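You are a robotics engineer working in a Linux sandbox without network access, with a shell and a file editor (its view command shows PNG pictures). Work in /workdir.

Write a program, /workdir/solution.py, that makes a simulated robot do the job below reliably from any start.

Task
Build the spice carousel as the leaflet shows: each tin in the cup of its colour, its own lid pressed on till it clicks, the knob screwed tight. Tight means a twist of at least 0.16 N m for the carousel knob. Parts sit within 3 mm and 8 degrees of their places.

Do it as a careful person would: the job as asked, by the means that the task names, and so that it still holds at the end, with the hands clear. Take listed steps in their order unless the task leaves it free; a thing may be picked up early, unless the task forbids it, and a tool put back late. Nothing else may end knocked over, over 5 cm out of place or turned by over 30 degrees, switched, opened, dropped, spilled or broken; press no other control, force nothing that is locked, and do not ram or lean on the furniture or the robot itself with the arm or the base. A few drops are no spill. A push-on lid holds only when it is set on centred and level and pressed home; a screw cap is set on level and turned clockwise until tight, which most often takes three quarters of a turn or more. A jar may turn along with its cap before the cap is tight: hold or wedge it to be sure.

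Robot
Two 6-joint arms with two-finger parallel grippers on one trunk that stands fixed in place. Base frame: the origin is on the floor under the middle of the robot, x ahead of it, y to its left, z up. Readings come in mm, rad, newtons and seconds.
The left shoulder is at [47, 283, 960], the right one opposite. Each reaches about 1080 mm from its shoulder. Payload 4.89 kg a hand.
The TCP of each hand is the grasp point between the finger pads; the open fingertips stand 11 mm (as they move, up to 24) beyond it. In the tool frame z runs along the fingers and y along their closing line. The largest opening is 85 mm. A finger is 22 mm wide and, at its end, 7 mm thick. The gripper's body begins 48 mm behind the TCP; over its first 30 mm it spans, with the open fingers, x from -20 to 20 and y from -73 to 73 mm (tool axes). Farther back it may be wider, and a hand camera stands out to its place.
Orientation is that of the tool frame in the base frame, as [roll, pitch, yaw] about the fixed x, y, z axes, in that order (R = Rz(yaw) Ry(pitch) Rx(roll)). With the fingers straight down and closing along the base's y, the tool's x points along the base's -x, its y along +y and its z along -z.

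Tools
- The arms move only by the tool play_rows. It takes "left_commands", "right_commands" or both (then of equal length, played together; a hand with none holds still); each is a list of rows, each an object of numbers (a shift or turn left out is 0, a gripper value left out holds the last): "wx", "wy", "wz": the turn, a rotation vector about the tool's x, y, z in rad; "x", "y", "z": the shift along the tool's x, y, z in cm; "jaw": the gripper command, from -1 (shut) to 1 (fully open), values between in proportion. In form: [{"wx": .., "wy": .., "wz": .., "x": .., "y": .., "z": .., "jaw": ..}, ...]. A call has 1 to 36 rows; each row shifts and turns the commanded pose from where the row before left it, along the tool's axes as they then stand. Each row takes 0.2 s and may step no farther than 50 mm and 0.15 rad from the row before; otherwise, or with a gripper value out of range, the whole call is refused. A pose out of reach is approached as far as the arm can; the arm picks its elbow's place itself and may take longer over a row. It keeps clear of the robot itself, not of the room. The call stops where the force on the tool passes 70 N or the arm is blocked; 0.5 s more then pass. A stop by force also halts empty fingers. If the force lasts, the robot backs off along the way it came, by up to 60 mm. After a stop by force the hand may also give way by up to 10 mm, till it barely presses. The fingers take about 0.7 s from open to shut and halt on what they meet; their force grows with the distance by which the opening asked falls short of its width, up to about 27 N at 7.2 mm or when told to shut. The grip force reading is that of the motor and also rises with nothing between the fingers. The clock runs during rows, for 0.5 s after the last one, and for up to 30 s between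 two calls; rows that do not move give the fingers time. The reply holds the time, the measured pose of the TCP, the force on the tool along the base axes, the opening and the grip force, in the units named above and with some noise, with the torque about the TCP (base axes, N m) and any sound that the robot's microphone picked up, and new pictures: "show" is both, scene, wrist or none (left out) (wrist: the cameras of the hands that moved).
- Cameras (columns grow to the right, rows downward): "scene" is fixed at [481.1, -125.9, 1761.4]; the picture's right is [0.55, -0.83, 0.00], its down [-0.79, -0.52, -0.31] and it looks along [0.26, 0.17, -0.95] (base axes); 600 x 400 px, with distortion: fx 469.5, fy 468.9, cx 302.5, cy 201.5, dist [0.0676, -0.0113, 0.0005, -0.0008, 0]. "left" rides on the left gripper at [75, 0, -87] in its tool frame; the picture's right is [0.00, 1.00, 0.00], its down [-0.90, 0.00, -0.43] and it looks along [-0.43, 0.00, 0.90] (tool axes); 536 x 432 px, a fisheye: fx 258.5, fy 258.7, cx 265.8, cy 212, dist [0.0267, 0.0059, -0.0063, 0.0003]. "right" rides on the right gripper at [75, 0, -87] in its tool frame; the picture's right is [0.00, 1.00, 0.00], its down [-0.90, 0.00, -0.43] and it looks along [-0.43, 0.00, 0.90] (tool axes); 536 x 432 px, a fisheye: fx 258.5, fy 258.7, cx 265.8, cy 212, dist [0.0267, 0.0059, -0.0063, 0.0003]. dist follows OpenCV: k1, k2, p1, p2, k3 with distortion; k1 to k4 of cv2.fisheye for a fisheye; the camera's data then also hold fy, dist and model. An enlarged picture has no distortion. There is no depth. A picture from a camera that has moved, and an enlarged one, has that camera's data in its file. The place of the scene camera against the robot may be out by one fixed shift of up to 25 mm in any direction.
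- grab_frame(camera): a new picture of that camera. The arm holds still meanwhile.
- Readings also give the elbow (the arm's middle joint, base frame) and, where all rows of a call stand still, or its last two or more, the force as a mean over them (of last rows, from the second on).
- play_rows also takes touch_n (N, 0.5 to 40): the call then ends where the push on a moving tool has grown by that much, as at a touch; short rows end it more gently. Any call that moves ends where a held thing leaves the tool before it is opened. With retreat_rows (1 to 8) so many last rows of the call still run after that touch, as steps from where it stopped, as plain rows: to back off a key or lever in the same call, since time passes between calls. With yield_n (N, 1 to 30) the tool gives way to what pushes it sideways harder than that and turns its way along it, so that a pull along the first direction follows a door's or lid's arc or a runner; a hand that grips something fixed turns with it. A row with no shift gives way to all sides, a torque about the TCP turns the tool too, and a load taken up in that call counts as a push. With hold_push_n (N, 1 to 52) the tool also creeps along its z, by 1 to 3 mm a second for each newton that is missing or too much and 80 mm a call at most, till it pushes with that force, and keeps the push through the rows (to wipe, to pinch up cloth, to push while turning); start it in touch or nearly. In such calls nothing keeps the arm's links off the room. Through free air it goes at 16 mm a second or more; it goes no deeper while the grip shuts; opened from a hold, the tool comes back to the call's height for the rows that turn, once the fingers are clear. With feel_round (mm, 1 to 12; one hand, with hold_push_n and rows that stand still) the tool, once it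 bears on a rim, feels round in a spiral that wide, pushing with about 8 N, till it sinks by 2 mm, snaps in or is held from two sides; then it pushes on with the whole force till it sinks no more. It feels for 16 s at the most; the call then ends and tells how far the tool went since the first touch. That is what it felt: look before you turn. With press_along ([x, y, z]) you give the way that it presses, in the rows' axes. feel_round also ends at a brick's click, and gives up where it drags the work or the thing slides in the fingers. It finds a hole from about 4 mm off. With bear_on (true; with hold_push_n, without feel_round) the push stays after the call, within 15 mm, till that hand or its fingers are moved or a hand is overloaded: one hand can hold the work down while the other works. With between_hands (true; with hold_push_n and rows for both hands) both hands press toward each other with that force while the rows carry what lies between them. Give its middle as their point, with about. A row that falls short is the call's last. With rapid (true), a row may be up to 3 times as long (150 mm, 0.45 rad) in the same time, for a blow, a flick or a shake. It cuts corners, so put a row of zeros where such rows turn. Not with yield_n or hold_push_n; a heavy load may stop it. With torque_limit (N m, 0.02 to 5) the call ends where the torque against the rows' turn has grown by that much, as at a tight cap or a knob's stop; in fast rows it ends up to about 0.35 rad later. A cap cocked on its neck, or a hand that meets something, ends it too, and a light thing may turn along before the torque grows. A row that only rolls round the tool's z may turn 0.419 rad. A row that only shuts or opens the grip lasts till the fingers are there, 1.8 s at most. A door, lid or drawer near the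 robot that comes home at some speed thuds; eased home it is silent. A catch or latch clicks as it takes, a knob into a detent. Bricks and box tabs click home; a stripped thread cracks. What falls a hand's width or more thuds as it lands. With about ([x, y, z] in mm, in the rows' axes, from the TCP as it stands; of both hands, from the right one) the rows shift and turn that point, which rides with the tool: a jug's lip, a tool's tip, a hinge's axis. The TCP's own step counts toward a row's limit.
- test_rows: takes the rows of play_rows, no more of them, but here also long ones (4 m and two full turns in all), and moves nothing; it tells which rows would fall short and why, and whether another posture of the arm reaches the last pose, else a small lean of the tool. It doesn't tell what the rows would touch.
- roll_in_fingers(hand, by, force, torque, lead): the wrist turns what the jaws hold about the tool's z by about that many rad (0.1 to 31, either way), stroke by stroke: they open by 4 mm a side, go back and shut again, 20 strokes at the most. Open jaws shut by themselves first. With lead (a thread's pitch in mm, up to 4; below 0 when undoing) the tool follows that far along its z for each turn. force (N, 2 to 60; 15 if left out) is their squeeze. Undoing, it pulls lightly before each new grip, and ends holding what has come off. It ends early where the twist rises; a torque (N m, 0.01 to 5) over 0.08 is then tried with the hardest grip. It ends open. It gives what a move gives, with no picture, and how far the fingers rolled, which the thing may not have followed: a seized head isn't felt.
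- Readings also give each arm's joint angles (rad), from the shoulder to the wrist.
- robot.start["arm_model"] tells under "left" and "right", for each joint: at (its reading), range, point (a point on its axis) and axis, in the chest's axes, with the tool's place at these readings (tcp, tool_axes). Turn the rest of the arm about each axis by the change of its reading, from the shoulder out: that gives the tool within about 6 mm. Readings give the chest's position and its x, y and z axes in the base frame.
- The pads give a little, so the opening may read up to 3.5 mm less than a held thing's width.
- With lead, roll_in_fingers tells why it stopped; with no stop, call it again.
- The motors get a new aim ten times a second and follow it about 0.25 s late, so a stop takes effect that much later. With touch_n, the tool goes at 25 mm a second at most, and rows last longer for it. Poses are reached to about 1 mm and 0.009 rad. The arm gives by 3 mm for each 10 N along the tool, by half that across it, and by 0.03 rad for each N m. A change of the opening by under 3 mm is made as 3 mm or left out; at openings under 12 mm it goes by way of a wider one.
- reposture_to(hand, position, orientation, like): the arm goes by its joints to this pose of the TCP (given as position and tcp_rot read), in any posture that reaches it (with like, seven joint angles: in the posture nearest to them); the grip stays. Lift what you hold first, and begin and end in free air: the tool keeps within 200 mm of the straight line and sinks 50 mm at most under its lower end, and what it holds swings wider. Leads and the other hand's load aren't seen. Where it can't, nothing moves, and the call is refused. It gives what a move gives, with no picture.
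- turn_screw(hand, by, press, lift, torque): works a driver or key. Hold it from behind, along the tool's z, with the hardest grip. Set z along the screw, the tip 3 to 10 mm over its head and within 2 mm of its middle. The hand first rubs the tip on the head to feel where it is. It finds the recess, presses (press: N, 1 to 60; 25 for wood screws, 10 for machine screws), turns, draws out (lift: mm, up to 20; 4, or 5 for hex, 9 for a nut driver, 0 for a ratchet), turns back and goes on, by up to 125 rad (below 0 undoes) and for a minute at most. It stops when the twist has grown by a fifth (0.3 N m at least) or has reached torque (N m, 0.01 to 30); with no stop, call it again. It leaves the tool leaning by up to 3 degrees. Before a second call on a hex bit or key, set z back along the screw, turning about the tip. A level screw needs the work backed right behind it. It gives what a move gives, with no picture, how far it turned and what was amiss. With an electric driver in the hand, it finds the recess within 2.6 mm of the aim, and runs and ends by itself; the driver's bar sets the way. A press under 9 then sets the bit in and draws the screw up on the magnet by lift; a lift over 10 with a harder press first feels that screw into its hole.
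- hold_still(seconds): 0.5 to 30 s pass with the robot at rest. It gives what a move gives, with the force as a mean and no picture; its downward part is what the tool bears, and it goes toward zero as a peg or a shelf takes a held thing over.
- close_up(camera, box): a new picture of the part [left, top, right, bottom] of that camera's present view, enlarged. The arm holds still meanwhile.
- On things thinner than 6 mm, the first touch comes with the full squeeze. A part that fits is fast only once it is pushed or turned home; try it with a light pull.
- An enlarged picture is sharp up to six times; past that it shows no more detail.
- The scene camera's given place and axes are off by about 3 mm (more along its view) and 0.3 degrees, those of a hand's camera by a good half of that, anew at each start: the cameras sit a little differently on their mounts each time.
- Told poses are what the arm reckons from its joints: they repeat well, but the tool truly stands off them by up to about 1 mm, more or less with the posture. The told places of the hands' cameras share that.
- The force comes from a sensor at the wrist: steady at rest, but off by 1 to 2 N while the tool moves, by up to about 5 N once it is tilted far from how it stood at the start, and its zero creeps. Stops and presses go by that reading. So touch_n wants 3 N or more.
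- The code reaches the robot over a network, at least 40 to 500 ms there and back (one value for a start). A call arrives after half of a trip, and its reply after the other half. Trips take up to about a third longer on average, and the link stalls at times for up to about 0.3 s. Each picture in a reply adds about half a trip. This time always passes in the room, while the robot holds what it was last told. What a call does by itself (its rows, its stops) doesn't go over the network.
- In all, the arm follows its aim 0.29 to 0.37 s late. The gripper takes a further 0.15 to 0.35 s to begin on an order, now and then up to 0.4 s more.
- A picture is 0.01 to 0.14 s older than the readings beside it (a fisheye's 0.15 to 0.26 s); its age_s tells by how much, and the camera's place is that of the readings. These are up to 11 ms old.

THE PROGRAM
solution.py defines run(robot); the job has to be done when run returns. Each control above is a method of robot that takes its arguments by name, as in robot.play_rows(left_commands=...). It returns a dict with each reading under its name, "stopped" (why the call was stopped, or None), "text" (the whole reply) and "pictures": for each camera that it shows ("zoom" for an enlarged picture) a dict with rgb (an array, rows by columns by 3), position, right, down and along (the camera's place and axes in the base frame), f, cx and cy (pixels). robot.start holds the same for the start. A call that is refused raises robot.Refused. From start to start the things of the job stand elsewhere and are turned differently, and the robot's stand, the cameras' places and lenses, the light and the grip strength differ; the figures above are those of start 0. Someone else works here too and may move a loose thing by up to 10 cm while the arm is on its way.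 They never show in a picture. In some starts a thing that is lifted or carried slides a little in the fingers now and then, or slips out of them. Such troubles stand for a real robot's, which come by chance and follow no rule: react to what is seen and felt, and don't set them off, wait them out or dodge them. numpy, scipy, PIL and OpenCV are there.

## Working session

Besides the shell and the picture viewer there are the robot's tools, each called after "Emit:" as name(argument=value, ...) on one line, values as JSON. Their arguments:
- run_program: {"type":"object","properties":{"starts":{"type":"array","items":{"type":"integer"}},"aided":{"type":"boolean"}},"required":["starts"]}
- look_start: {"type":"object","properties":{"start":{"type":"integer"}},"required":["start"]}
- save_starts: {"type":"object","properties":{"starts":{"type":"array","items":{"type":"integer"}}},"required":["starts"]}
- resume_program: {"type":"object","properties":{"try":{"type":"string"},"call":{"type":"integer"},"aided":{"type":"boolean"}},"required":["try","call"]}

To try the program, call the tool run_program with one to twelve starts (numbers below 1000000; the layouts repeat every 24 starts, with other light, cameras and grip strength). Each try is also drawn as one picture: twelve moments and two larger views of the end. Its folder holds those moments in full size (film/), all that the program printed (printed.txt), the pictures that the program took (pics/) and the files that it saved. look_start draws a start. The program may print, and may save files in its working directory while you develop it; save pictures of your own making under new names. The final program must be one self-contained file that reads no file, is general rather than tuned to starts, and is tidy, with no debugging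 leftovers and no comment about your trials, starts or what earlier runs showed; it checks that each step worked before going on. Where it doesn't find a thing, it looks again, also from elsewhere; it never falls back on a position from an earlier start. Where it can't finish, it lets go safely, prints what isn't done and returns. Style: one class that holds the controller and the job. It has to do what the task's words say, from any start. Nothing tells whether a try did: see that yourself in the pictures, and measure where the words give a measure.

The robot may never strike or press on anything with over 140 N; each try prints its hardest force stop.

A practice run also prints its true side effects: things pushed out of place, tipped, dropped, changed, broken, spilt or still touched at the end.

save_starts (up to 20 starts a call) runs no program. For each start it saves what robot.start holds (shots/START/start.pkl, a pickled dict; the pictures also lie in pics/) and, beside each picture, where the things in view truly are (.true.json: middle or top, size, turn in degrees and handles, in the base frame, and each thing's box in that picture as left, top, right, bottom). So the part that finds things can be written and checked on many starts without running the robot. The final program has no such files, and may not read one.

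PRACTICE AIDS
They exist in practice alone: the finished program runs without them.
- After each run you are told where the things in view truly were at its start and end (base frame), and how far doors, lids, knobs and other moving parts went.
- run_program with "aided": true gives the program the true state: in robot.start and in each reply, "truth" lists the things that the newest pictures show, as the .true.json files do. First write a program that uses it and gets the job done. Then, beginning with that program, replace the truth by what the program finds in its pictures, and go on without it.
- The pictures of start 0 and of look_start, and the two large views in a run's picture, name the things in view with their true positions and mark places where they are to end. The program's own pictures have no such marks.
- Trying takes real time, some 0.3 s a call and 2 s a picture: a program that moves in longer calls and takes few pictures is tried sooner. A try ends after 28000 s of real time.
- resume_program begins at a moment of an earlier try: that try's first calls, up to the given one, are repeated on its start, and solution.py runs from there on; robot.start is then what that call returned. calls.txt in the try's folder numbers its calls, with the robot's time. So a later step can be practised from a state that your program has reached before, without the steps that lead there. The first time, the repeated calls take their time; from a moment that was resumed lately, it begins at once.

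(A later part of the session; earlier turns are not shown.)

View /workdir/runs/032_start14/film.png

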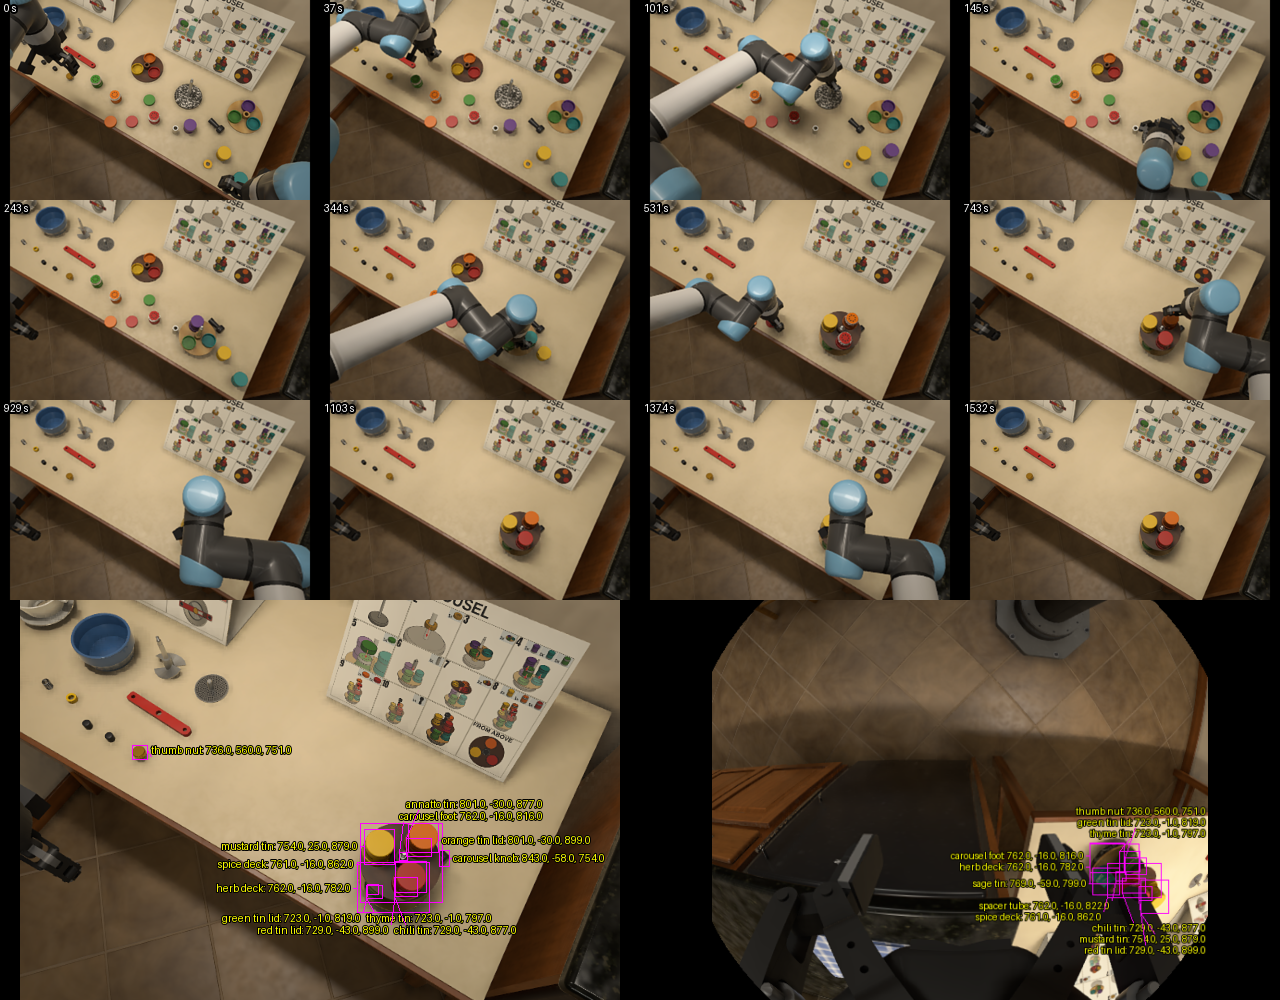

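```bash
cd /workdir && md5sum solution.py /tmp/final_v3.py && wc -l src/* && cat src/a_head.py src/d_plan.py
```

```text
b94a1ede5cb8b4102613537a7b647a97  solution.py
b94a1ede5cb8b4102613537a7b647a97  /tmp/final_v3.py
   98 src/a_head.py
  393 src/b_core.py
  398 src/c_find.py
  264 src/d_plan.py
  156 src/e_handle.py
  249 src/f_job.py
    4 src/z_run.py
 1562 total
"""Builds the spice carousel in the leaflet's order, guided by the hand cameras and the force readings.

Lengths are in mm and angles in degrees. A hand pose is [x, y, z, yaw, tilt]: the jaws always close level,
yaw is the heading away from the hand's camera, and a positive tilt swings the fingers towards that heading.
A part's origin is the middle of its underside and its z axis is the axis that it is turned about.
"""
from collections import Counter
from contextlib import suppress
from itertools import product
from operator import attrgetter
from types import SimpleNamespace

import cv2
import numpy as np
from scipy.spatial.transform import Rotation

UP = np.array([0.0, 0.0, 1.0])
SIDE = {"left": 1, "right": -1}

# The arm: stretched length, sideways offset of the wrist, last link and tool.
ARM_LENGTH, WRIST_OFFSET, WRIST_LINK, TOOL_LENGTH = 817.0, 134.0, 100.0, 242.0
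# How far the fingertips stand beyond the TCP, by opening.
TIP_BY_GAP = ([0, 25, 35, 45, 60, 72, 85.3], [24.3, 23.9, 23.0, 21.7, 18.9, 15.6, 11.0])
# Edges of an open finger pad in the tool frame, with y counted from the pad's face.
PAD_EDGES = [((-11, 0.25, -24), (-11, 0.25, 6)), ((-7, 0.25, 11), (7, 0.25, 11)), ((9.8, 1, 9.3), (9.8, 6, 9.3)),
             ((11, 6.95, -24), (11, 6.95, 6)), ((11, 1.8, -24), (11, 1.8, 6)), ((11, 2.5, -26.6), (11, 6.2, -26.6)),
             ((-11, 0.7, -26.6), (-11, 3.2, -26.6))]

# Half sections (radius, height) of the turned shapes.
PROFILES = {
    "foot": [(0, 0), (55.8, 0), (56, 12), (50, 18), (6, 18), (6, 137), (4, 138.5), (4, 150), (3, 152), (0, 152)],
    "washer": [(6.9, 0), (15.6, 0), (15.75, 9), (7.3, 9)],
    "spacer": [(6.6, 0), (10, 0), (9.9, 50), (7.4, 50), (6.7, 48.7)],
    "open tin": [(0, 0), (20.8, 0), (21.5, 10), (21.5, 36.3), (20.4, 39), (20.3, 46.5), (18.9, 48), (0, 48)],
    "closed tin": [(0, 0), (20.6, 0), (21.5, 10), (21.5, 39.5), (23.4, 39.6), (23.5, 51.7), (0, 51.7)],
    "lid": [(0, 10), (21, 10), (21, 0), (23.3, 0), (23.5, 12.7), (0, 12.7)],
    "deck": [(6.8, 0), (68.8, 0), (68.9, 6.3), (13, 6.1), (13, 29.7), (7.1, 30)],
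    "cup": [(0, 5.8), (25.1, 6.1), (25.3, 20.5), (23.7, 20.5), (22.5, 6.4), (0, 6.4)],
    "knob": [(0, 0), (11, 0), (7.9, 40), (15.9, 46), (15.9, 60), (12, 64), (0, 64)],
}
CUP_CIRCLE, CUP_FLOOR, CUP_RIM = 42.0, 6.0, 20.5

# Each deck's cups, counter-clockwise from above; cups of the same index stand opposite each other.
DECKS = {"herb deck": ("purple", "green", "teal"), "spice deck": ("red", "orange", "yellow")}
HUES = {"red": -6, "orange": 22, "yellow": 49, "green": 122, "teal": 194, "purple": 257}
OPEN_TINS = ("green", "orange", "red")
# The kind and the colour of each part.
KIT = {"foot": ("foot", "grey"), "washer": ("washer", "yellow"), "spacer": ("spacer", "grey"),
       "knob": ("knob", "black"), **{name: ("deck", None) for name in DECKS},
       **{f"{colour} tin": ("open tin" if colour in OPEN_TINS else "closed tin", colour) for colour in HUES},
       **{f"{colour} lid": ("lid", colour) for colour in OPEN_TINS}}
# Heights over the table at which the parts on the post come to rest.
LEVELS = {"foot": 0.0, "washer": 18.0, "herb deck": 27.0, "spacer": 57.0, "spice deck": 107.0, "knob": 137.0}
POST_TOP, LID_SEAT = 152.0, 39.0
# The knob's thread: how high the knob rests on it before it is turned, its pitch, and the twist to be given (N m).
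THREAD_LENGTH, THREAD_PITCH, KNOB_TWIST = 9.5, 1.5, 0.26
# How often a step is tried before the job is given up.
ATTEMPTS = 5

# For a standing part: its width between the pads, the height of the fingertips over its underside,
# and how much of that depth of grip may be given up to a tilt.
GRIPS = {"foot": (12.0, 110.0, 8.0), "washer": (31.5, 0.5, 0.7), "deck": (26.0, 21.0, 0.8),
         "spacer": (20.0, 35.0, 5.0), "open tin": (43.0, 20.0, 5.0), "closed tin": (47.0, 33.0, 5.0),
         "lid": (47.0, 1.0, 1.5), "knob": (32.0, 42.0, 4.0)}
# For a lying part: where along its axis it is taken.
LYING_GRIPS = {"knob": 53.0, "spacer": 38.0, "open tin": 29.0, "closed tin": 45.0, "lid": 6.0, "washer": 4.5,
               "deck": 22.0, "foot": 40.0}
# How much wider than a part the jaws open to take it and to leave it.
OPEN_BY, RELEASE_BY = 24.0, 16.0
# The tilts and yaws of the hand that the planner chooses from.
TILTS = (0, 8, -8, 16, -16, 24, -24, 30, -30, 35, -35, 40, -40, 45, -45)
YAWS = np.arange(-220.0, 221.0, 10.0)
# The tallest loose part, the room that is kept over things, and the height allowed for furniture beside the table.
LOOSE_HEIGHT, HEADROOM, FURNITURE_HEIGHT = 52.0, 18.0, 178.0
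# The size of the wrist's housings, and how far they keep from the place where the other hand waits.
HOUSING_RADIUS, PARKING_RADIUS = 65.0, 190.0

# The places in front of the robot that are searched, and how far the table's tint and shade may vary (log units).
MAP_PITCH = 3.0
WORKSPACE = np.stack(np.meshgrid(np.arange(480, 1160, MAP_PITCH), np.arange(-520, 700, MAP_PITCH)), -1)
TABLE_TINT_RANGE, TABLE_SHADE_RANGE = 0.085, 0.75
# The hands look down from these places across the workspace, in turn from near and from far: (x, tilt, x looked at).
STATIONS = (-100, -225, -350, 25, 150, 275, 400, 525)
VANTAGES = ((700, 0, 750), (800, 12, 880))

# The radii at which each kind shows on the map of the table.
BLOB_RADII = {"foot": (45, 70), "deck": (55, 90), "washer": (10, 26), "spacer": (7, 22), "knob": (11, 28),
              "lid": (12, 38), "open tin": (12, 38), "closed tin": (12, 38)}
# Scores are given as shares of what a clear view of each kind yields; speckled and black parts show their edges badly.
CLEAR_SCORES = dict.fromkeys(PROFILES, 0.85) | {"foot": 0.55, "knob": 0.65, "spacer": 0.8}
SURE_SCORE, LIKELY_SCORE, FOUND_SCORE, FAINT_SCORE = 0.82, 0.68, 0.62, 0.45
SCORE = attrgetter("score")
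# How far the axis of a lying part is from the vertical.
LYING_TILTS = {"knob": 84.0, "spacer": 90.0, "open tin": 90.0, "closed tin": 87.0}

# The least slope of brightness that counts as an edge, and the steps at which a line of sight is tested.
EDGE_SLOPE = 2.5
RAY_STEPS = np.geomspace(0.5, 220, 80)

    # ---- planning ----

    @staticmethod
    def lean(part):
        return np.degrees(np.arccos(np.clip(part.rot[2, 2], -1, 1)))

    def slant(self, part):
        """How far a part's axis is from the vertical, whichever way up it is."""
        return 90 - abs(90 - self.lean(part))

    @staticmethod
    def heading(part):
        """The direction towards which a part leans or lies."""
        return np.degrees(np.arctan2(part.rot[1, 2], part.rot[0, 2]))

    def standing(self, part):
        return self.lean(part) < 50

    def on_table(self, part):
        """Whether a part stands upright on the table itself."""
        return self.lean(part) < 1 and part.pos[2] < self.table + 2.5

    def others(self, part):
        return [other for other in self.parts.values() if other.name != part.name]

    @staticmethod
    def size(part):
        """A part's radius and length."""
        return np.max(PROFILES[part.kind], 0)

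    @staticmethod
    def spin(rot):
        return np.degrees(np.arctan2(-rot[0, 1], rot[1, 1]))

    def columns(self, parts, clutter=True):
        """Parts and clutter as upright columns (x, y, radius, top, half side of a square that the radius rounds)."""
        columns = list(self.clutter) if clutter else []
        for part in parts:
            for kind, offset in self.solids(part):
                profile = np.array(PROFILES[kind])
                if self.lean(part) < 20:
                    rings = [corner for corner in profile if not (profile > corner + [-0.5, 0.5]).all(1).any()]
                else:
                    rings = [(profile[:, 0].max(), z) for z in np.linspace(0.15, 0.85, 4) * profile[:, 1].max()]
                for radius, height in rings:
                    x, y, z = part.pos + part.rot @ (offset + UP * height)
                    columns.append((x, y, radius, z + radius * np.hypot(*part.rot[:2, 2]), 0))
        return np.array(columns).reshape(-1, 5)

    @staticmethod
    def aside(points, columns):
        """The level distances from points to the sides of columns."""
        dx, dy = (np.maximum(abs(points[..., k] - columns[..., k]) - columns[..., 4], 0) for k in (0, 1))
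        return np.hypot(dx, dy) - columns[..., 2]

    def clearance(self, poses, gap, columns):
        """How far the hand stays from the table and the columns at each pose; the fingertips may come down close."""
        local = self.hand_points(gap)
        points = poses[:, None, :3] + local @ self.frame(poses).transpose(0, 2, 1)
        heights = points[..., 2] + 12 * (local[:, 2] > self.tip(gap) - 20)
        room = heights.min(1) - self.table
        for column in columns[self.aside(poses.mean(0), columns) < 230]:
            low = heights.min(0) < column[3] + 25
            apart = np.maximum(self.aside(points[:, low], column), heights[:, low] - column[3])
            room = np.minimum(room, apart.min(1, initial=25))
        return room

    def arm_room(self, hand, poses, columns):
        """For each pose: the reach to spare, and how far the wrist's housings stay from the table and the columns."""
        spare, housings = self.posture(hand, poses)
        spare[(np.linalg.norm(housings[..., :2] - hand.home[:2] * [1, -1], axis=2) < PARKING_RADIUS).any(1)] = 0
        housings = housings[:, :, None]
        apart = np.hypot(np.maximum(self.aside(housings, columns), 0), np.maximum(housings[..., 2] - columns[:, 3], 0))
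        height = housings[..., 2].min((1, 2)) - self.table
        return spare, np.minimum(apart.min((1, 2), initial=np.inf), height) - HOUSING_RADIUS

    def level(self, poses, local, columns):
        """The least heights at which points in the tool frame pass safely over everything."""
        points = local @ self.frame(poses).transpose(0, 2, 1)
        level = self.table + LOOSE_HEIGHT - points[..., 2].min(1)
        for column in columns[columns[:, 3] > self.table + LOOSE_HEIGHT]:
            over = self.aside(points + poses[:, None, :3], column) < (8 if column[4] else 28)
            level = np.maximum(level, np.where(over, column[3] - points[..., 2], 0).max(1))
        return level + HEADROOM

    def swept_points(self, gap, part=None, grip=None):
        """Points of the hand and of the part that it holds, in the tool frame."""
        points = [self.hand_points(gap)]
        if part is not None:
            ring = np.exp(2j * np.pi * np.arange(16) / 16)
            points += [np.c_[r * ring.real, r * ring.imag, z + 0 * ring.real] @ grip[1].T + grip[0]
                       for radius, z in PROFILES[part.kind] for r in (radius, radius / 2)]
        return np.concatenate(points)

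    def route(self, hand, start, goal, local, columns):
        """Waypoints from above one pose to above another, bent towards the arm where its reach asks for it."""
        change = abs(goal - start)
        count = int(max(np.hypot(*change[:2]) / 30, change[3] / 7, change[4] / 7)) + 2
        for bend in (0, 40, 80, 130, 190):
            poses = np.linspace(start, goal, count)
            inward = hand.base[:2] - poses[:, :2]
            swell = bend * np.sin(np.linspace(0, np.pi, count))[:, None]
            poses[:, :2] += swell * inward / np.linalg.norm(inward, axis=1, keepdims=True)
            poses[:, 2] = np.maximum(self.level(poses, local, columns), poses[:, 2])
            for _ in range(8):
                poses[self.arm_room(hand, poses, columns)[1] < 12, 2] += 20
            need = poses[:, 2]
            need = np.max([need, np.r_[need[1:], 0], np.r_[0, need[:-1]]], 0)
            poses[:, 2] = np.minimum(np.maximum.accumulate(need), np.maximum.accumulate(need[::-1])[::-1])
            if self.posture(hand, poses)[0].min() > 3:
                return poses
        return None

    def pose_costs(self, hand, poses, gap, columns, rise):
        """A cost for working at each pose and rising from it: infinite without the reach or the room."""
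        spare, apart = self.arm_room(hand, poses, columns)
        spare = np.minimum(spare, self.posture(hand, poses + [0, 0, rise, 0, 0])[0])
        usable = (spare > 10) & (apart > 14)
        room = np.full(len(poses), -1.0)
        if usable.any():
            room[usable] = self.clearance(poses[usable], gap, columns)
        out = poses[:, :2] - hand.base[:2]
        twist = abs(poses[:, 3] - np.degrees(np.arctan2(out[:, 1], out[:, 0])))
        costs = np.maximum(11 - room, 0) ** 2 / 8 + np.maximum(40 - spare, 0) ** 2 / 100 + (twist / 90) ** 2
        return np.where(room > 2.5, costs, np.inf)

    def endwise(self, part, yaw):
        return self.slant(part) >= 50 and abs(np.sin(np.radians(yaw - self.heading(part)))) > 0.7

    def width(self, part, yaw):
        return self.size(part)[1] if self.endwise(part, yaw) else GRIPS[part.kind][0]

    def grasp_poses(self, part, yaws, tilt):
        """The hand poses that take a part at a group of yaws."""
        _, low, slack = GRIPS[part.kind]
        poses = np.c_[np.zeros((len(yaws), 3)), yaws, np.full(len(yaws), tilt)]
        axes, axis = self.frame(poses), part.rot[:, 2]
        from_top = self.standing(part) or part.kind in ("lid", "washer") and axis @ axes[0][:, 2] < -0.6
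        askew, _, cosine = -(axis if from_top else UP) @ axes[0]
        sine = abs(askew)
        if from_top:
            corner = max(11 - slack / max(sine, 0.01), 0)
            anchor, depth = part.pos + axis * (low + (11 - corner) * sine), 0
        else:
            anchor = self.middle(part) if self.endwise(part, yaws[0]) else part.pos + axis * LYING_GRIPS[part.kind]
            corner = 3 * sine
            depth = min((anchor[2] - self.lowest(part) - 2 - (11 - corner) * sine) / cosine, 12)
        poses[:, :3] = anchor - axes @ [np.sign(askew) * corner, 0, self.tip(self.width(part, yaws[0])) - depth]
        return poses

    def grasp_yaws(self, part, upright=False):
        """Groups of yaws for taking a part; within a group the part lies alike in the hand."""
        if self.slant(part) < 1:
            return [YAWS]
        if self.slant(part) < 50:
            turns = [turn for turn in range(0, 360, 20) if self.slant(part) * abs(np.sin(np.radians(turn))) < 10]
        else:
            turns = (0, 180) if upright else (0, 180, 90, -90, 25, -25, 155, -155)
        return [self.heading(part) + turn + np.array([-360.0, 0, 360]) for turn in turns]

    def seat_poses(self, grip, seat, yaws, lean=0.0):
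        """The hand poses that put the held part on a seat, upright or with a lean."""
        x, y, z = grip[1][:, 2]
        tilt = np.degrees(np.arctan2(-x, -z))
        tilt = tilt - np.sign(tilt) * lean if abs(y) < 0.7 else 0.0
        poses = np.c_[np.zeros((len(yaws), 3)), yaws, np.full(len(yaws), tilt)]
        poses[:, :3] = seat - self.frame(poses) @ grip[0]
        return poses

    def grip_at(self, pose, part):
        axes = self.frame(pose)
        return axes.T @ (part.pos - pose[:3]), axes.T @ part.rot

    def plan(self, part, seat, rise, spin=None, lean=0.0, tilts=TILTS):
        """Chooses the hand, the grasp and the yaw for putting a part on a seat that is entered from rise above it.

        Where it matters, spin tells how an upright part is to be turned there, or where a lying one is to point.
        """
        rest = self.columns(self.others(part))
        around = np.vstack([rest, self.columns([part], False)]) if self.lean(part) < 1 else rest
        options = []
        for tilt in tilts:
            for hand in self.hands.values():
                base_cost = (tilt / 18) ** 2 + max(-hand.side * part.pos[1], 0) / 40 + (hand is not self.active)
                if sum(option[0] < base_cost for option in options) >= 6:
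                    continue
                for group in self.grasp_yaws(part, not lean):
                    width, grasps = self.width(part, group[0]), self.grasp_poses(part, group, tilt)
                    grip = self.grip_at(grasps[0], part)
                    seats = self.seat_poses(grip, seat, YAWS, lean)
                    if abs(seats[0, 4]) > (46 if self.standing(part) else 62):
                        continue
                    taking = self.pose_costs(hand, grasps, min(width + OPEN_BY, 85), around, 85)
                    if np.isinf(taking.min()):
                        continue
                    turns = YAWS - group[:, None]
                    seating = self.pose_costs(hand, seats, width + RELEASE_BY, rest, rise + 40)
                    costs = base_cost + taking[:, None] + seating
                    costs += abs(turns) / 90 + (max(abs(seats[0, 4]) - 45, 0) / 8) ** 2
                    if spin is not None:
                        x, y, _ = (self.frame(seats) @ grip[1][:, 2]).T
                        facing = np.degrees(np.arctan2(y, x)) if lean else self.spin(part.rot) + turns
                        costs += np.where(abs(self.wrapped(facing - spin)) > 5, np.inf, 0)
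                    for index in np.argsort(costs, axis=None)[:3]:
                        row, column = np.unravel_index(index, costs.shape)
                        options.append((costs[row, column], hand, grasps[row], seats[column]))
        for cost, hand, grasp, goal in sorted(options, key=lambda option: option[0]):
            local = self.swept_points(self.width(part, grasp[3]), part, self.grip_at(grasp, part))
            if np.isfinite(cost) and self.route(hand, grasp, goal, local, rest) is not None:
                return SimpleNamespace(hand=hand, grasp=grasp, goal=goal, cost=cost, seat=seat, lean=lean)
        return SimpleNamespace(hand=None, cost=np.inf)

    def ground_for(self, radius):
        """Points of the table that can bear a part, and their distances from the nearer and the farther arm."""
        points = WORKSPACE[::2, ::2][self.ground[::2, ::2] > radius + 22]
        return points, *np.sort([np.linalg.norm(points - hand.base[:2], axis=1) for hand in self.hands.values()], 0)

    def free_spots(self, part, reserved=()):
        """A few roomy places on the table for a part, the best first."""
        radius = max(self.size(part) * [1, 0 if self.standing(part) else 0.5])
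        points, near, far = self.ground_for(radius)
        columns = np.vstack([self.columns(self.others(part)), *reserved])
        room = self.aside(points[:, None], columns).min(1) - radius
        costs = np.maximum(75 - room, 0) ** 2 / 200 + np.maximum(near - 830, 0) / 15 + np.maximum(far - 900, 0) / 60
        costs = np.where(room > 12, costs + np.linalg.norm(points - part.pos[:2], axis=1) / 100, np.inf)
        spots = []
        while len(spots) < 8 and np.isfinite(costs.min()):
            spots.append(points[costs.argmin()])
            costs[np.linalg.norm(points - spots[-1], axis=1) < 70] = np.inf
        return spots

    def plan_aside(self, part, onward=None, reserved=(), upright=True):
        """Plans moving a part to a roomy place; onward(part) plans what follows from there.

        A part that is not stood up is laid with its top towards the robot, or else as it lay.
        """
        best = SimpleNamespace(hand=None, cost=np.inf)
        lean = 0.0 if upright else LYING_TILTS.get(part.kind, 90.0)
        headings = [None] if upright else [180, 140, 220, self.heading(part)]
        for rank, (spot, heading) in enumerate(product(self.free_spots(part, reserved), headings)):
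            posed = self.posed(part, self.turn(UP, heading or 0) @ self.turn([0, 1, 0], lean), spot)
            plan = self.plan(part, posed.pos, 40, heading, lean)
            plan.cost += rank / 2
            if onward and plan.cost < best.cost:
                plan.cost += onward(posed).cost
            best = min(best, plan, key=lambda option: option.cost)
            if best.cost < 8 + 2 * rank:
                break
        return best

    def building_site(self):
        """Where the foot should stand for the arms to reach the whole carousel, and the parts in the way there."""
        foot = self.parts["foot"]
        points, near, far = self.ground_for(self.size(foot)[0])
        costs = np.maximum(near - 832, 0) ** 2 / 60 + np.maximum(far - 840, 0) ** 2 / 300
        costs += np.linalg.norm(points - foot.pos[:2], axis=1) / 60
        costs[(near > 872) | (self.aside(points[:, None], self.clutter).min(1) < 100)] = np.inf
        rooms = {part.name: self.aside(points[:, None], self.columns([part], False)).min(1)
                 for part in self.others(foot)}
        for name, room in rooms.items():
            costs += np.where(room < 76, 150 if name in DECKS else 20, np.maximum(95 - room, 0) ** 2 / 100)
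        best = costs.argmin()
        return np.r_[points[best], self.table], [self.parts[name] for name, room in rooms.items() if room[best] < 76]
```

```bash
cd /workdir && cat src/f_job.py src/z_run.py
```

```text
    # ---- the job ----

    def seat(self, part):
        """Where the underside of a part belongs."""
        if part.name in LEVELS:
            return np.r_[self.parts["foot"].pos[:2], self.table + LEVELS[part.name]]
        support = self.support(part)
        if part.kind == "lid":
            return support.pos + UP * LID_SEAT
        return support.pos + support.rot @ self.cup_offset(DECKS[support.name].index(part.colour)) + UP * CUP_FLOOR

    def support(self, part):
        """The part that shows where this one belongs."""
        if part.kind == "lid":
            return self.kit[part.colour + " tin"]
        if part.name in LEVELS:
            return self.kit[{"washer": "foot", "herb deck": "foot", "knob": "spice deck"}.get(part.name, "herb deck")]
        return self.kit[next(deck for deck, colours in DECKS.items() if part.colour in colours)]

    def rise(self, part):
        """How far above its seat a part first meets the carousel."""
        return POST_TOP - LEVELS[part.name] if part.name in LEVELS else 14.0

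    def wanted_spin(self, part):
        return self.spin(self.parts["herb deck"].rot) + 180 if part.name == "spice deck" else None

    def update_support(self, hand, part):
        """Looks at what the part goes on, and moves the record of the carousel along with it."""
        support = self.support(part)
        found = self.sight(hand, support, 9)
        if found.score < FAINT_SCORE:
            raise RuntimeError(f"the {support.name} is not where it was left")
        if support.name in LEVELS:
            self.move_carousel(support, found)
        else:
            support.pos = np.r_[found.pos[:2], support.pos[2]]

    def set_aside(self, part, onward=None, reserved=(), upright=True):
        self.set_down(self.take(part, lambda: self.plan_aside(part, onward, reserved, upright)))

    def set_down(self, plan):
        """Puts the held part on the table as planned."""
        hand, part = plan.hand, plan.hand.held
        self.travel(hand, self.above(hand, plan.goal))
        with suppress(RuntimeError):
            self.sight_in_hand(hand)
        goal = self.seat_poses(hand.grip, plan.seat, plan.goal[3:4], plan.lean)[0]
        self.move(hand, self.at_height(goal, hand.pose[2]))
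        if self.lower(hand, goal) > 8 and plan is not hand.way_back:
            raise RuntimeError(f"the {part.name} met something on its way down to the table")
        if plan.lean < 1 and plan.seat[2] < self.table + 2.5:
            part.pos[2], part.rot = self.table, self.turn(UP, self.spin(part.rot))
        self.let_go(hand)
        self.locate(hand, part)

    def place_foot(self, foot):
        """Stands the foot within the reach of both arms."""
        site, in_the_way = self.building_site()
        for part in in_the_way:
            self.set_aside(part, None, [(*site[:2], 85, self.table, 0)], self.standing(part))
        if np.linalg.norm(site - foot.pos) > 10 or not self.on_table(foot):
            self.set_down(self.take(foot, lambda: self.plan(foot, site, 40)))
        foot.seated = True

    def stand_up(self, part, onward):
        """Stands a part on the table. Where one turn of the hand won't do, it is first laid down more handily."""
        def standing_up(laid):
            plan = self.plan(laid, np.r_[self.middle(laid)[:2], self.table], 40)
            plan.cost = min(plan.cost, 40)
            return plan
        for _ in range(2):
            cost = 0 if self.standing(part) else self.plan_aside(part).cost
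            if cost <= 16 or cost <= self.plan_aside(part, standing_up, upright=False).cost:
                break
            self.set_aside(part, standing_up, upright=False)
        self.set_aside(part, onward)

    def bring(self, part, tilts=TILTS):
        """Takes a part and holds it just over its seat. Returns the hand and the pose that seats it."""
        def planner(posed=part):
            return self.plan(posed, self.seat(part), self.rise(part), self.wanted_spin(part), tilts=tilts)
        if not self.on_table(part) or planner().cost > 14 and self.plan_aside(part, planner).cost < planner().cost:
            self.stand_up(part, planner)
        plan = self.take(part, planner)
        hand, yaw, first_grip = plan.hand, plan.goal[3], plan.hand.grip
        self.look_beside(hand, plan.goal)
        self.update_support(hand, part)
        for look in range(6):
            slid = self.sight_in_hand(hand)
            if slid and part.kind == "lid":
                self.move(hand, hand.pose + [0, 0, 10, 0, 0])
                continue
            if self.wanted_spin(part) is not None:
                yaw = hand.pose[3] + self.wrapped(self.wanted_spin(part) - self.spin(part.rot))
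            goal, planned = (self.seat_poses(grip, self.seat(part), [yaw])[0] for grip in (hand.grip, first_grip))
            if abs(goal - planned).max() > 14:
                break
            self.move(hand, self.at_height(goal, hand.pose[2]), goal + [0, 0, self.rise(part) + 7, 0, 0])
            # Over its tin a lid can't be told from it, so the look from beside it has to do.
            if not slid and (look or part.kind == "lid"):
                return hand, goal
        raise RuntimeError(f"the {part.name} has slid too far in the fingers")

    def at_seat(self, part, height=4.0):
        """Whether a part stands level over its seat, no more than height above it, and turned as it should be."""
        off, spin = part.pos - self.seat(part), self.wanted_spin(part)
        turned = spin is not None and abs(self.wrapped(self.spin(part.rot) - spin)) > 7
        return self.lean(part) < 8 and np.hypot(*off[:2]) < 5 and -4 < off[2] < height and not turned

    def fit_on(self, part):
        """Sets a part on the post or into its cup, unless it is found there already."""
        if self.at_seat(part):
            part.pos, part.rot, part.seated = self.seat(part), self.turn(UP, self.spin(part.rot)), True
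            return
        hand, goal = self.bring(part)
        self.ease_down(hand, goal, 6)
        part.pos, part.rot = self.seat(part), self.turn(UP, self.spin(part.rot))
        self.let_go(hand)
        self.confirm(hand, part)

    def ease_down(self, hand, goal, slack):
        """Lowers the held part to within slack of its goal, feeling for the hole where it catches."""
        for _ in range(4):
            if self.lower(hand, goal) < slack:
                return
            self.feel_in(hand)
        raise RuntimeError(f"the {hand.held.name} does not go down to its seat")

    def confirm(self, hand, part):
        """Looks whether a part sits in its place."""
        if part.name not in LEVELS:
            self.update_support(hand, part)
        part.pos = self.seat(part)
        found = self.sight(hand, part, 5, 1.5)
        if found.score < FOUND_SCORE or not self.at_seat(found):
            raise RuntimeError(f"the {part.name} does not sit in its place")
        part.rot, part.seated = found.rot, True

    def push(self, hand, depth, force):
        """Pushes down slowly until the force is met. Tells whether the lid has clicked by then."""
        self.glide(hand, hand.pose - [0, 0, depth, 0, 0], step=1.0, free=False, touch_n=force)
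        return "snap" in self.heard or "click" in self.heard

    def press_lid(self, lid):
        """Sets a lid on its tin and presses it home; if it slides in the fingers, their tips press it."""
        hand, goal = self.bring(lid)
        self.ease_down(hand, goal, 8)
        clicked = any(self.push(hand, self.shortfall(hand, goal) + 6, force) for force in (8, 12))
        lid.pos, lid.rot = self.seat(lid), np.eye(3)
        self.let_go(hand)
        if not clicked:
            self.jaws(hand, 0)
            top = np.r_[lid.pos + UP * self.size(lid)[1] - self.frame(goal)[:, 2] * self.tip(0), goal[3:]]
            self.move(hand, self.at_height(top, hand.pose[2]), top + [0, 0, 12, 0, 0])
            clicked = self.push(hand, 24, 30)
            self.move(hand, self.above(hand, hand.pose), step=25.0)
        if not clicked:
            raise RuntimeError(f"the {lid.name} did not click")
        lid.seated = True

    def run_down(self, hand):
        """Rolls the gripped knob down its thread until the twist rises; the jaws end open round it."""
        start, turned = hand.pose, 0.0
        while turned < 2 * np.pi * (THREAD_LENGTH / THREAD_PITCH + 1.5):
            reply = self.call("roll_in_fingers", hand=hand.name, by=12.0, force=20.0,
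                              torque=KNOB_TWIST, lead=THREAD_PITCH)
            turned += reply["fingers rolled"]
            if reply["stopped"]:
                break
        self.resync(hand)
        self.move(hand, np.r_[hand.pose[:3], start[3:]])

    def tighten(self, hand):
        """Turns the knob on in small steps, with a push that keeps the foot still. Returns the twist that it bears."""
        idle = self.reading(hand, "wrist_torque")[2]
        self.jaws(hand, 0)
        for rows in [[{}] * 4] + [[{"wz": 0.012}]] * 60:
            self.call("play_rows", **{hand.name + "_commands": rows}, hold_push_n=8.0)
            self.resync(hand)
            twist = self.reading(hand, "wrist_torque")[2] - idle
            if twist >= KNOB_TWIST:
                break
        return twist

    def screw_knob(self, knob):
        """Sets the knob on the stud, unless it is found there already, and screws it tight."""
        if self.at_seat(knob, THREAD_LENGTH + 4):
            hand = self.grasp(knob, lambda: self.plan(knob, knob.pos, 0, tilts=(0,))).hand
        else:
            hand, goal = self.bring(knob, (0,))
            if abs(goal[4]) > 3:
                raise RuntimeError("the knob has tilted in the fingers")
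            self.ease_down(hand, goal, THREAD_LENGTH + 3)
        hand.held, knob.pos, knob.rot = None, self.seat(knob), np.eye(3)
        try:
            self.run_down(hand)
            twist = self.tighten(hand)
        finally:
            self.let_go(hand)
        if twist < KNOB_TWIST:
            raise RuntimeError("the knob is not tight")
        self.confirm(hand, knob)
        print(f"The knob bears a twist of {twist:.2f} N m.")

    def steps_left(self):
        """The leaflet's steps that are still to be done, each with its part."""
        steps = [(self.place_foot, "foot")]
        for below, deck in (("washer", "herb deck"), ("spacer", "spice deck")):
            steps += [(self.fit_on, name) for name in (below, deck, *(colour + " tin" for colour in DECKS[deck]))]
            steps += [(self.press_lid, colour + " lid") for colour in DECKS[deck] if colour in OPEN_TINS]
        steps.append((self.screw_knob, "knob"))
        return [(step, self.kit[name]) for step, name in steps if not self.kit[name].seated]

    def work(self):
        """Looks the table over and does the steps that are left."""
        self.survey()
        for step, part in self.steps_left():
            if part.name not in self.seen:
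                raise RuntimeError(f"the {part.name} is nowhere to be seen")
            step(part)

    def free_hand(self):
        """Lifts the working hand clear and puts back what it still holds, or else puts that down where it is."""
        hand = self.active
        with suppress(*self.mishaps):
            self.move(hand, self.above(hand, hand.pose), step=15.0)
            if hand.held is not None:
                self.set_down(hand.way_back)
        if hand.held is not None:
            self.lower(hand, hand.pose - [0, 0, self.lowest(hand.held) - self.table, 0, 0])
            self.let_go(hand)

    def build(self):
        """Does the whole job, going on afresh after each mishap, and says how it ended."""
        failures = Counter()
        while self.steps_left() and max(failures.values(), default=0) < ATTEMPTS:
            try:
                self.work()
            except self.mishaps as mishap:
                name = self.steps_left()[0][1].name
                failures[name] += 1
                print(f"Mishap at the step with the {name}: {mishap}.")
                with suppress(*self.mishaps):
                    self.free_hand()
        with suppress(*self.mishaps):
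            self.travel(self.active, self.active.home)
        left = [part.name for _, part in self.steps_left()]
        print("Not fitted: " + ", ".join(left) + "." if left else "The carousel is built.")


def run(robot):
    CarouselBuilder(robot).build()
```

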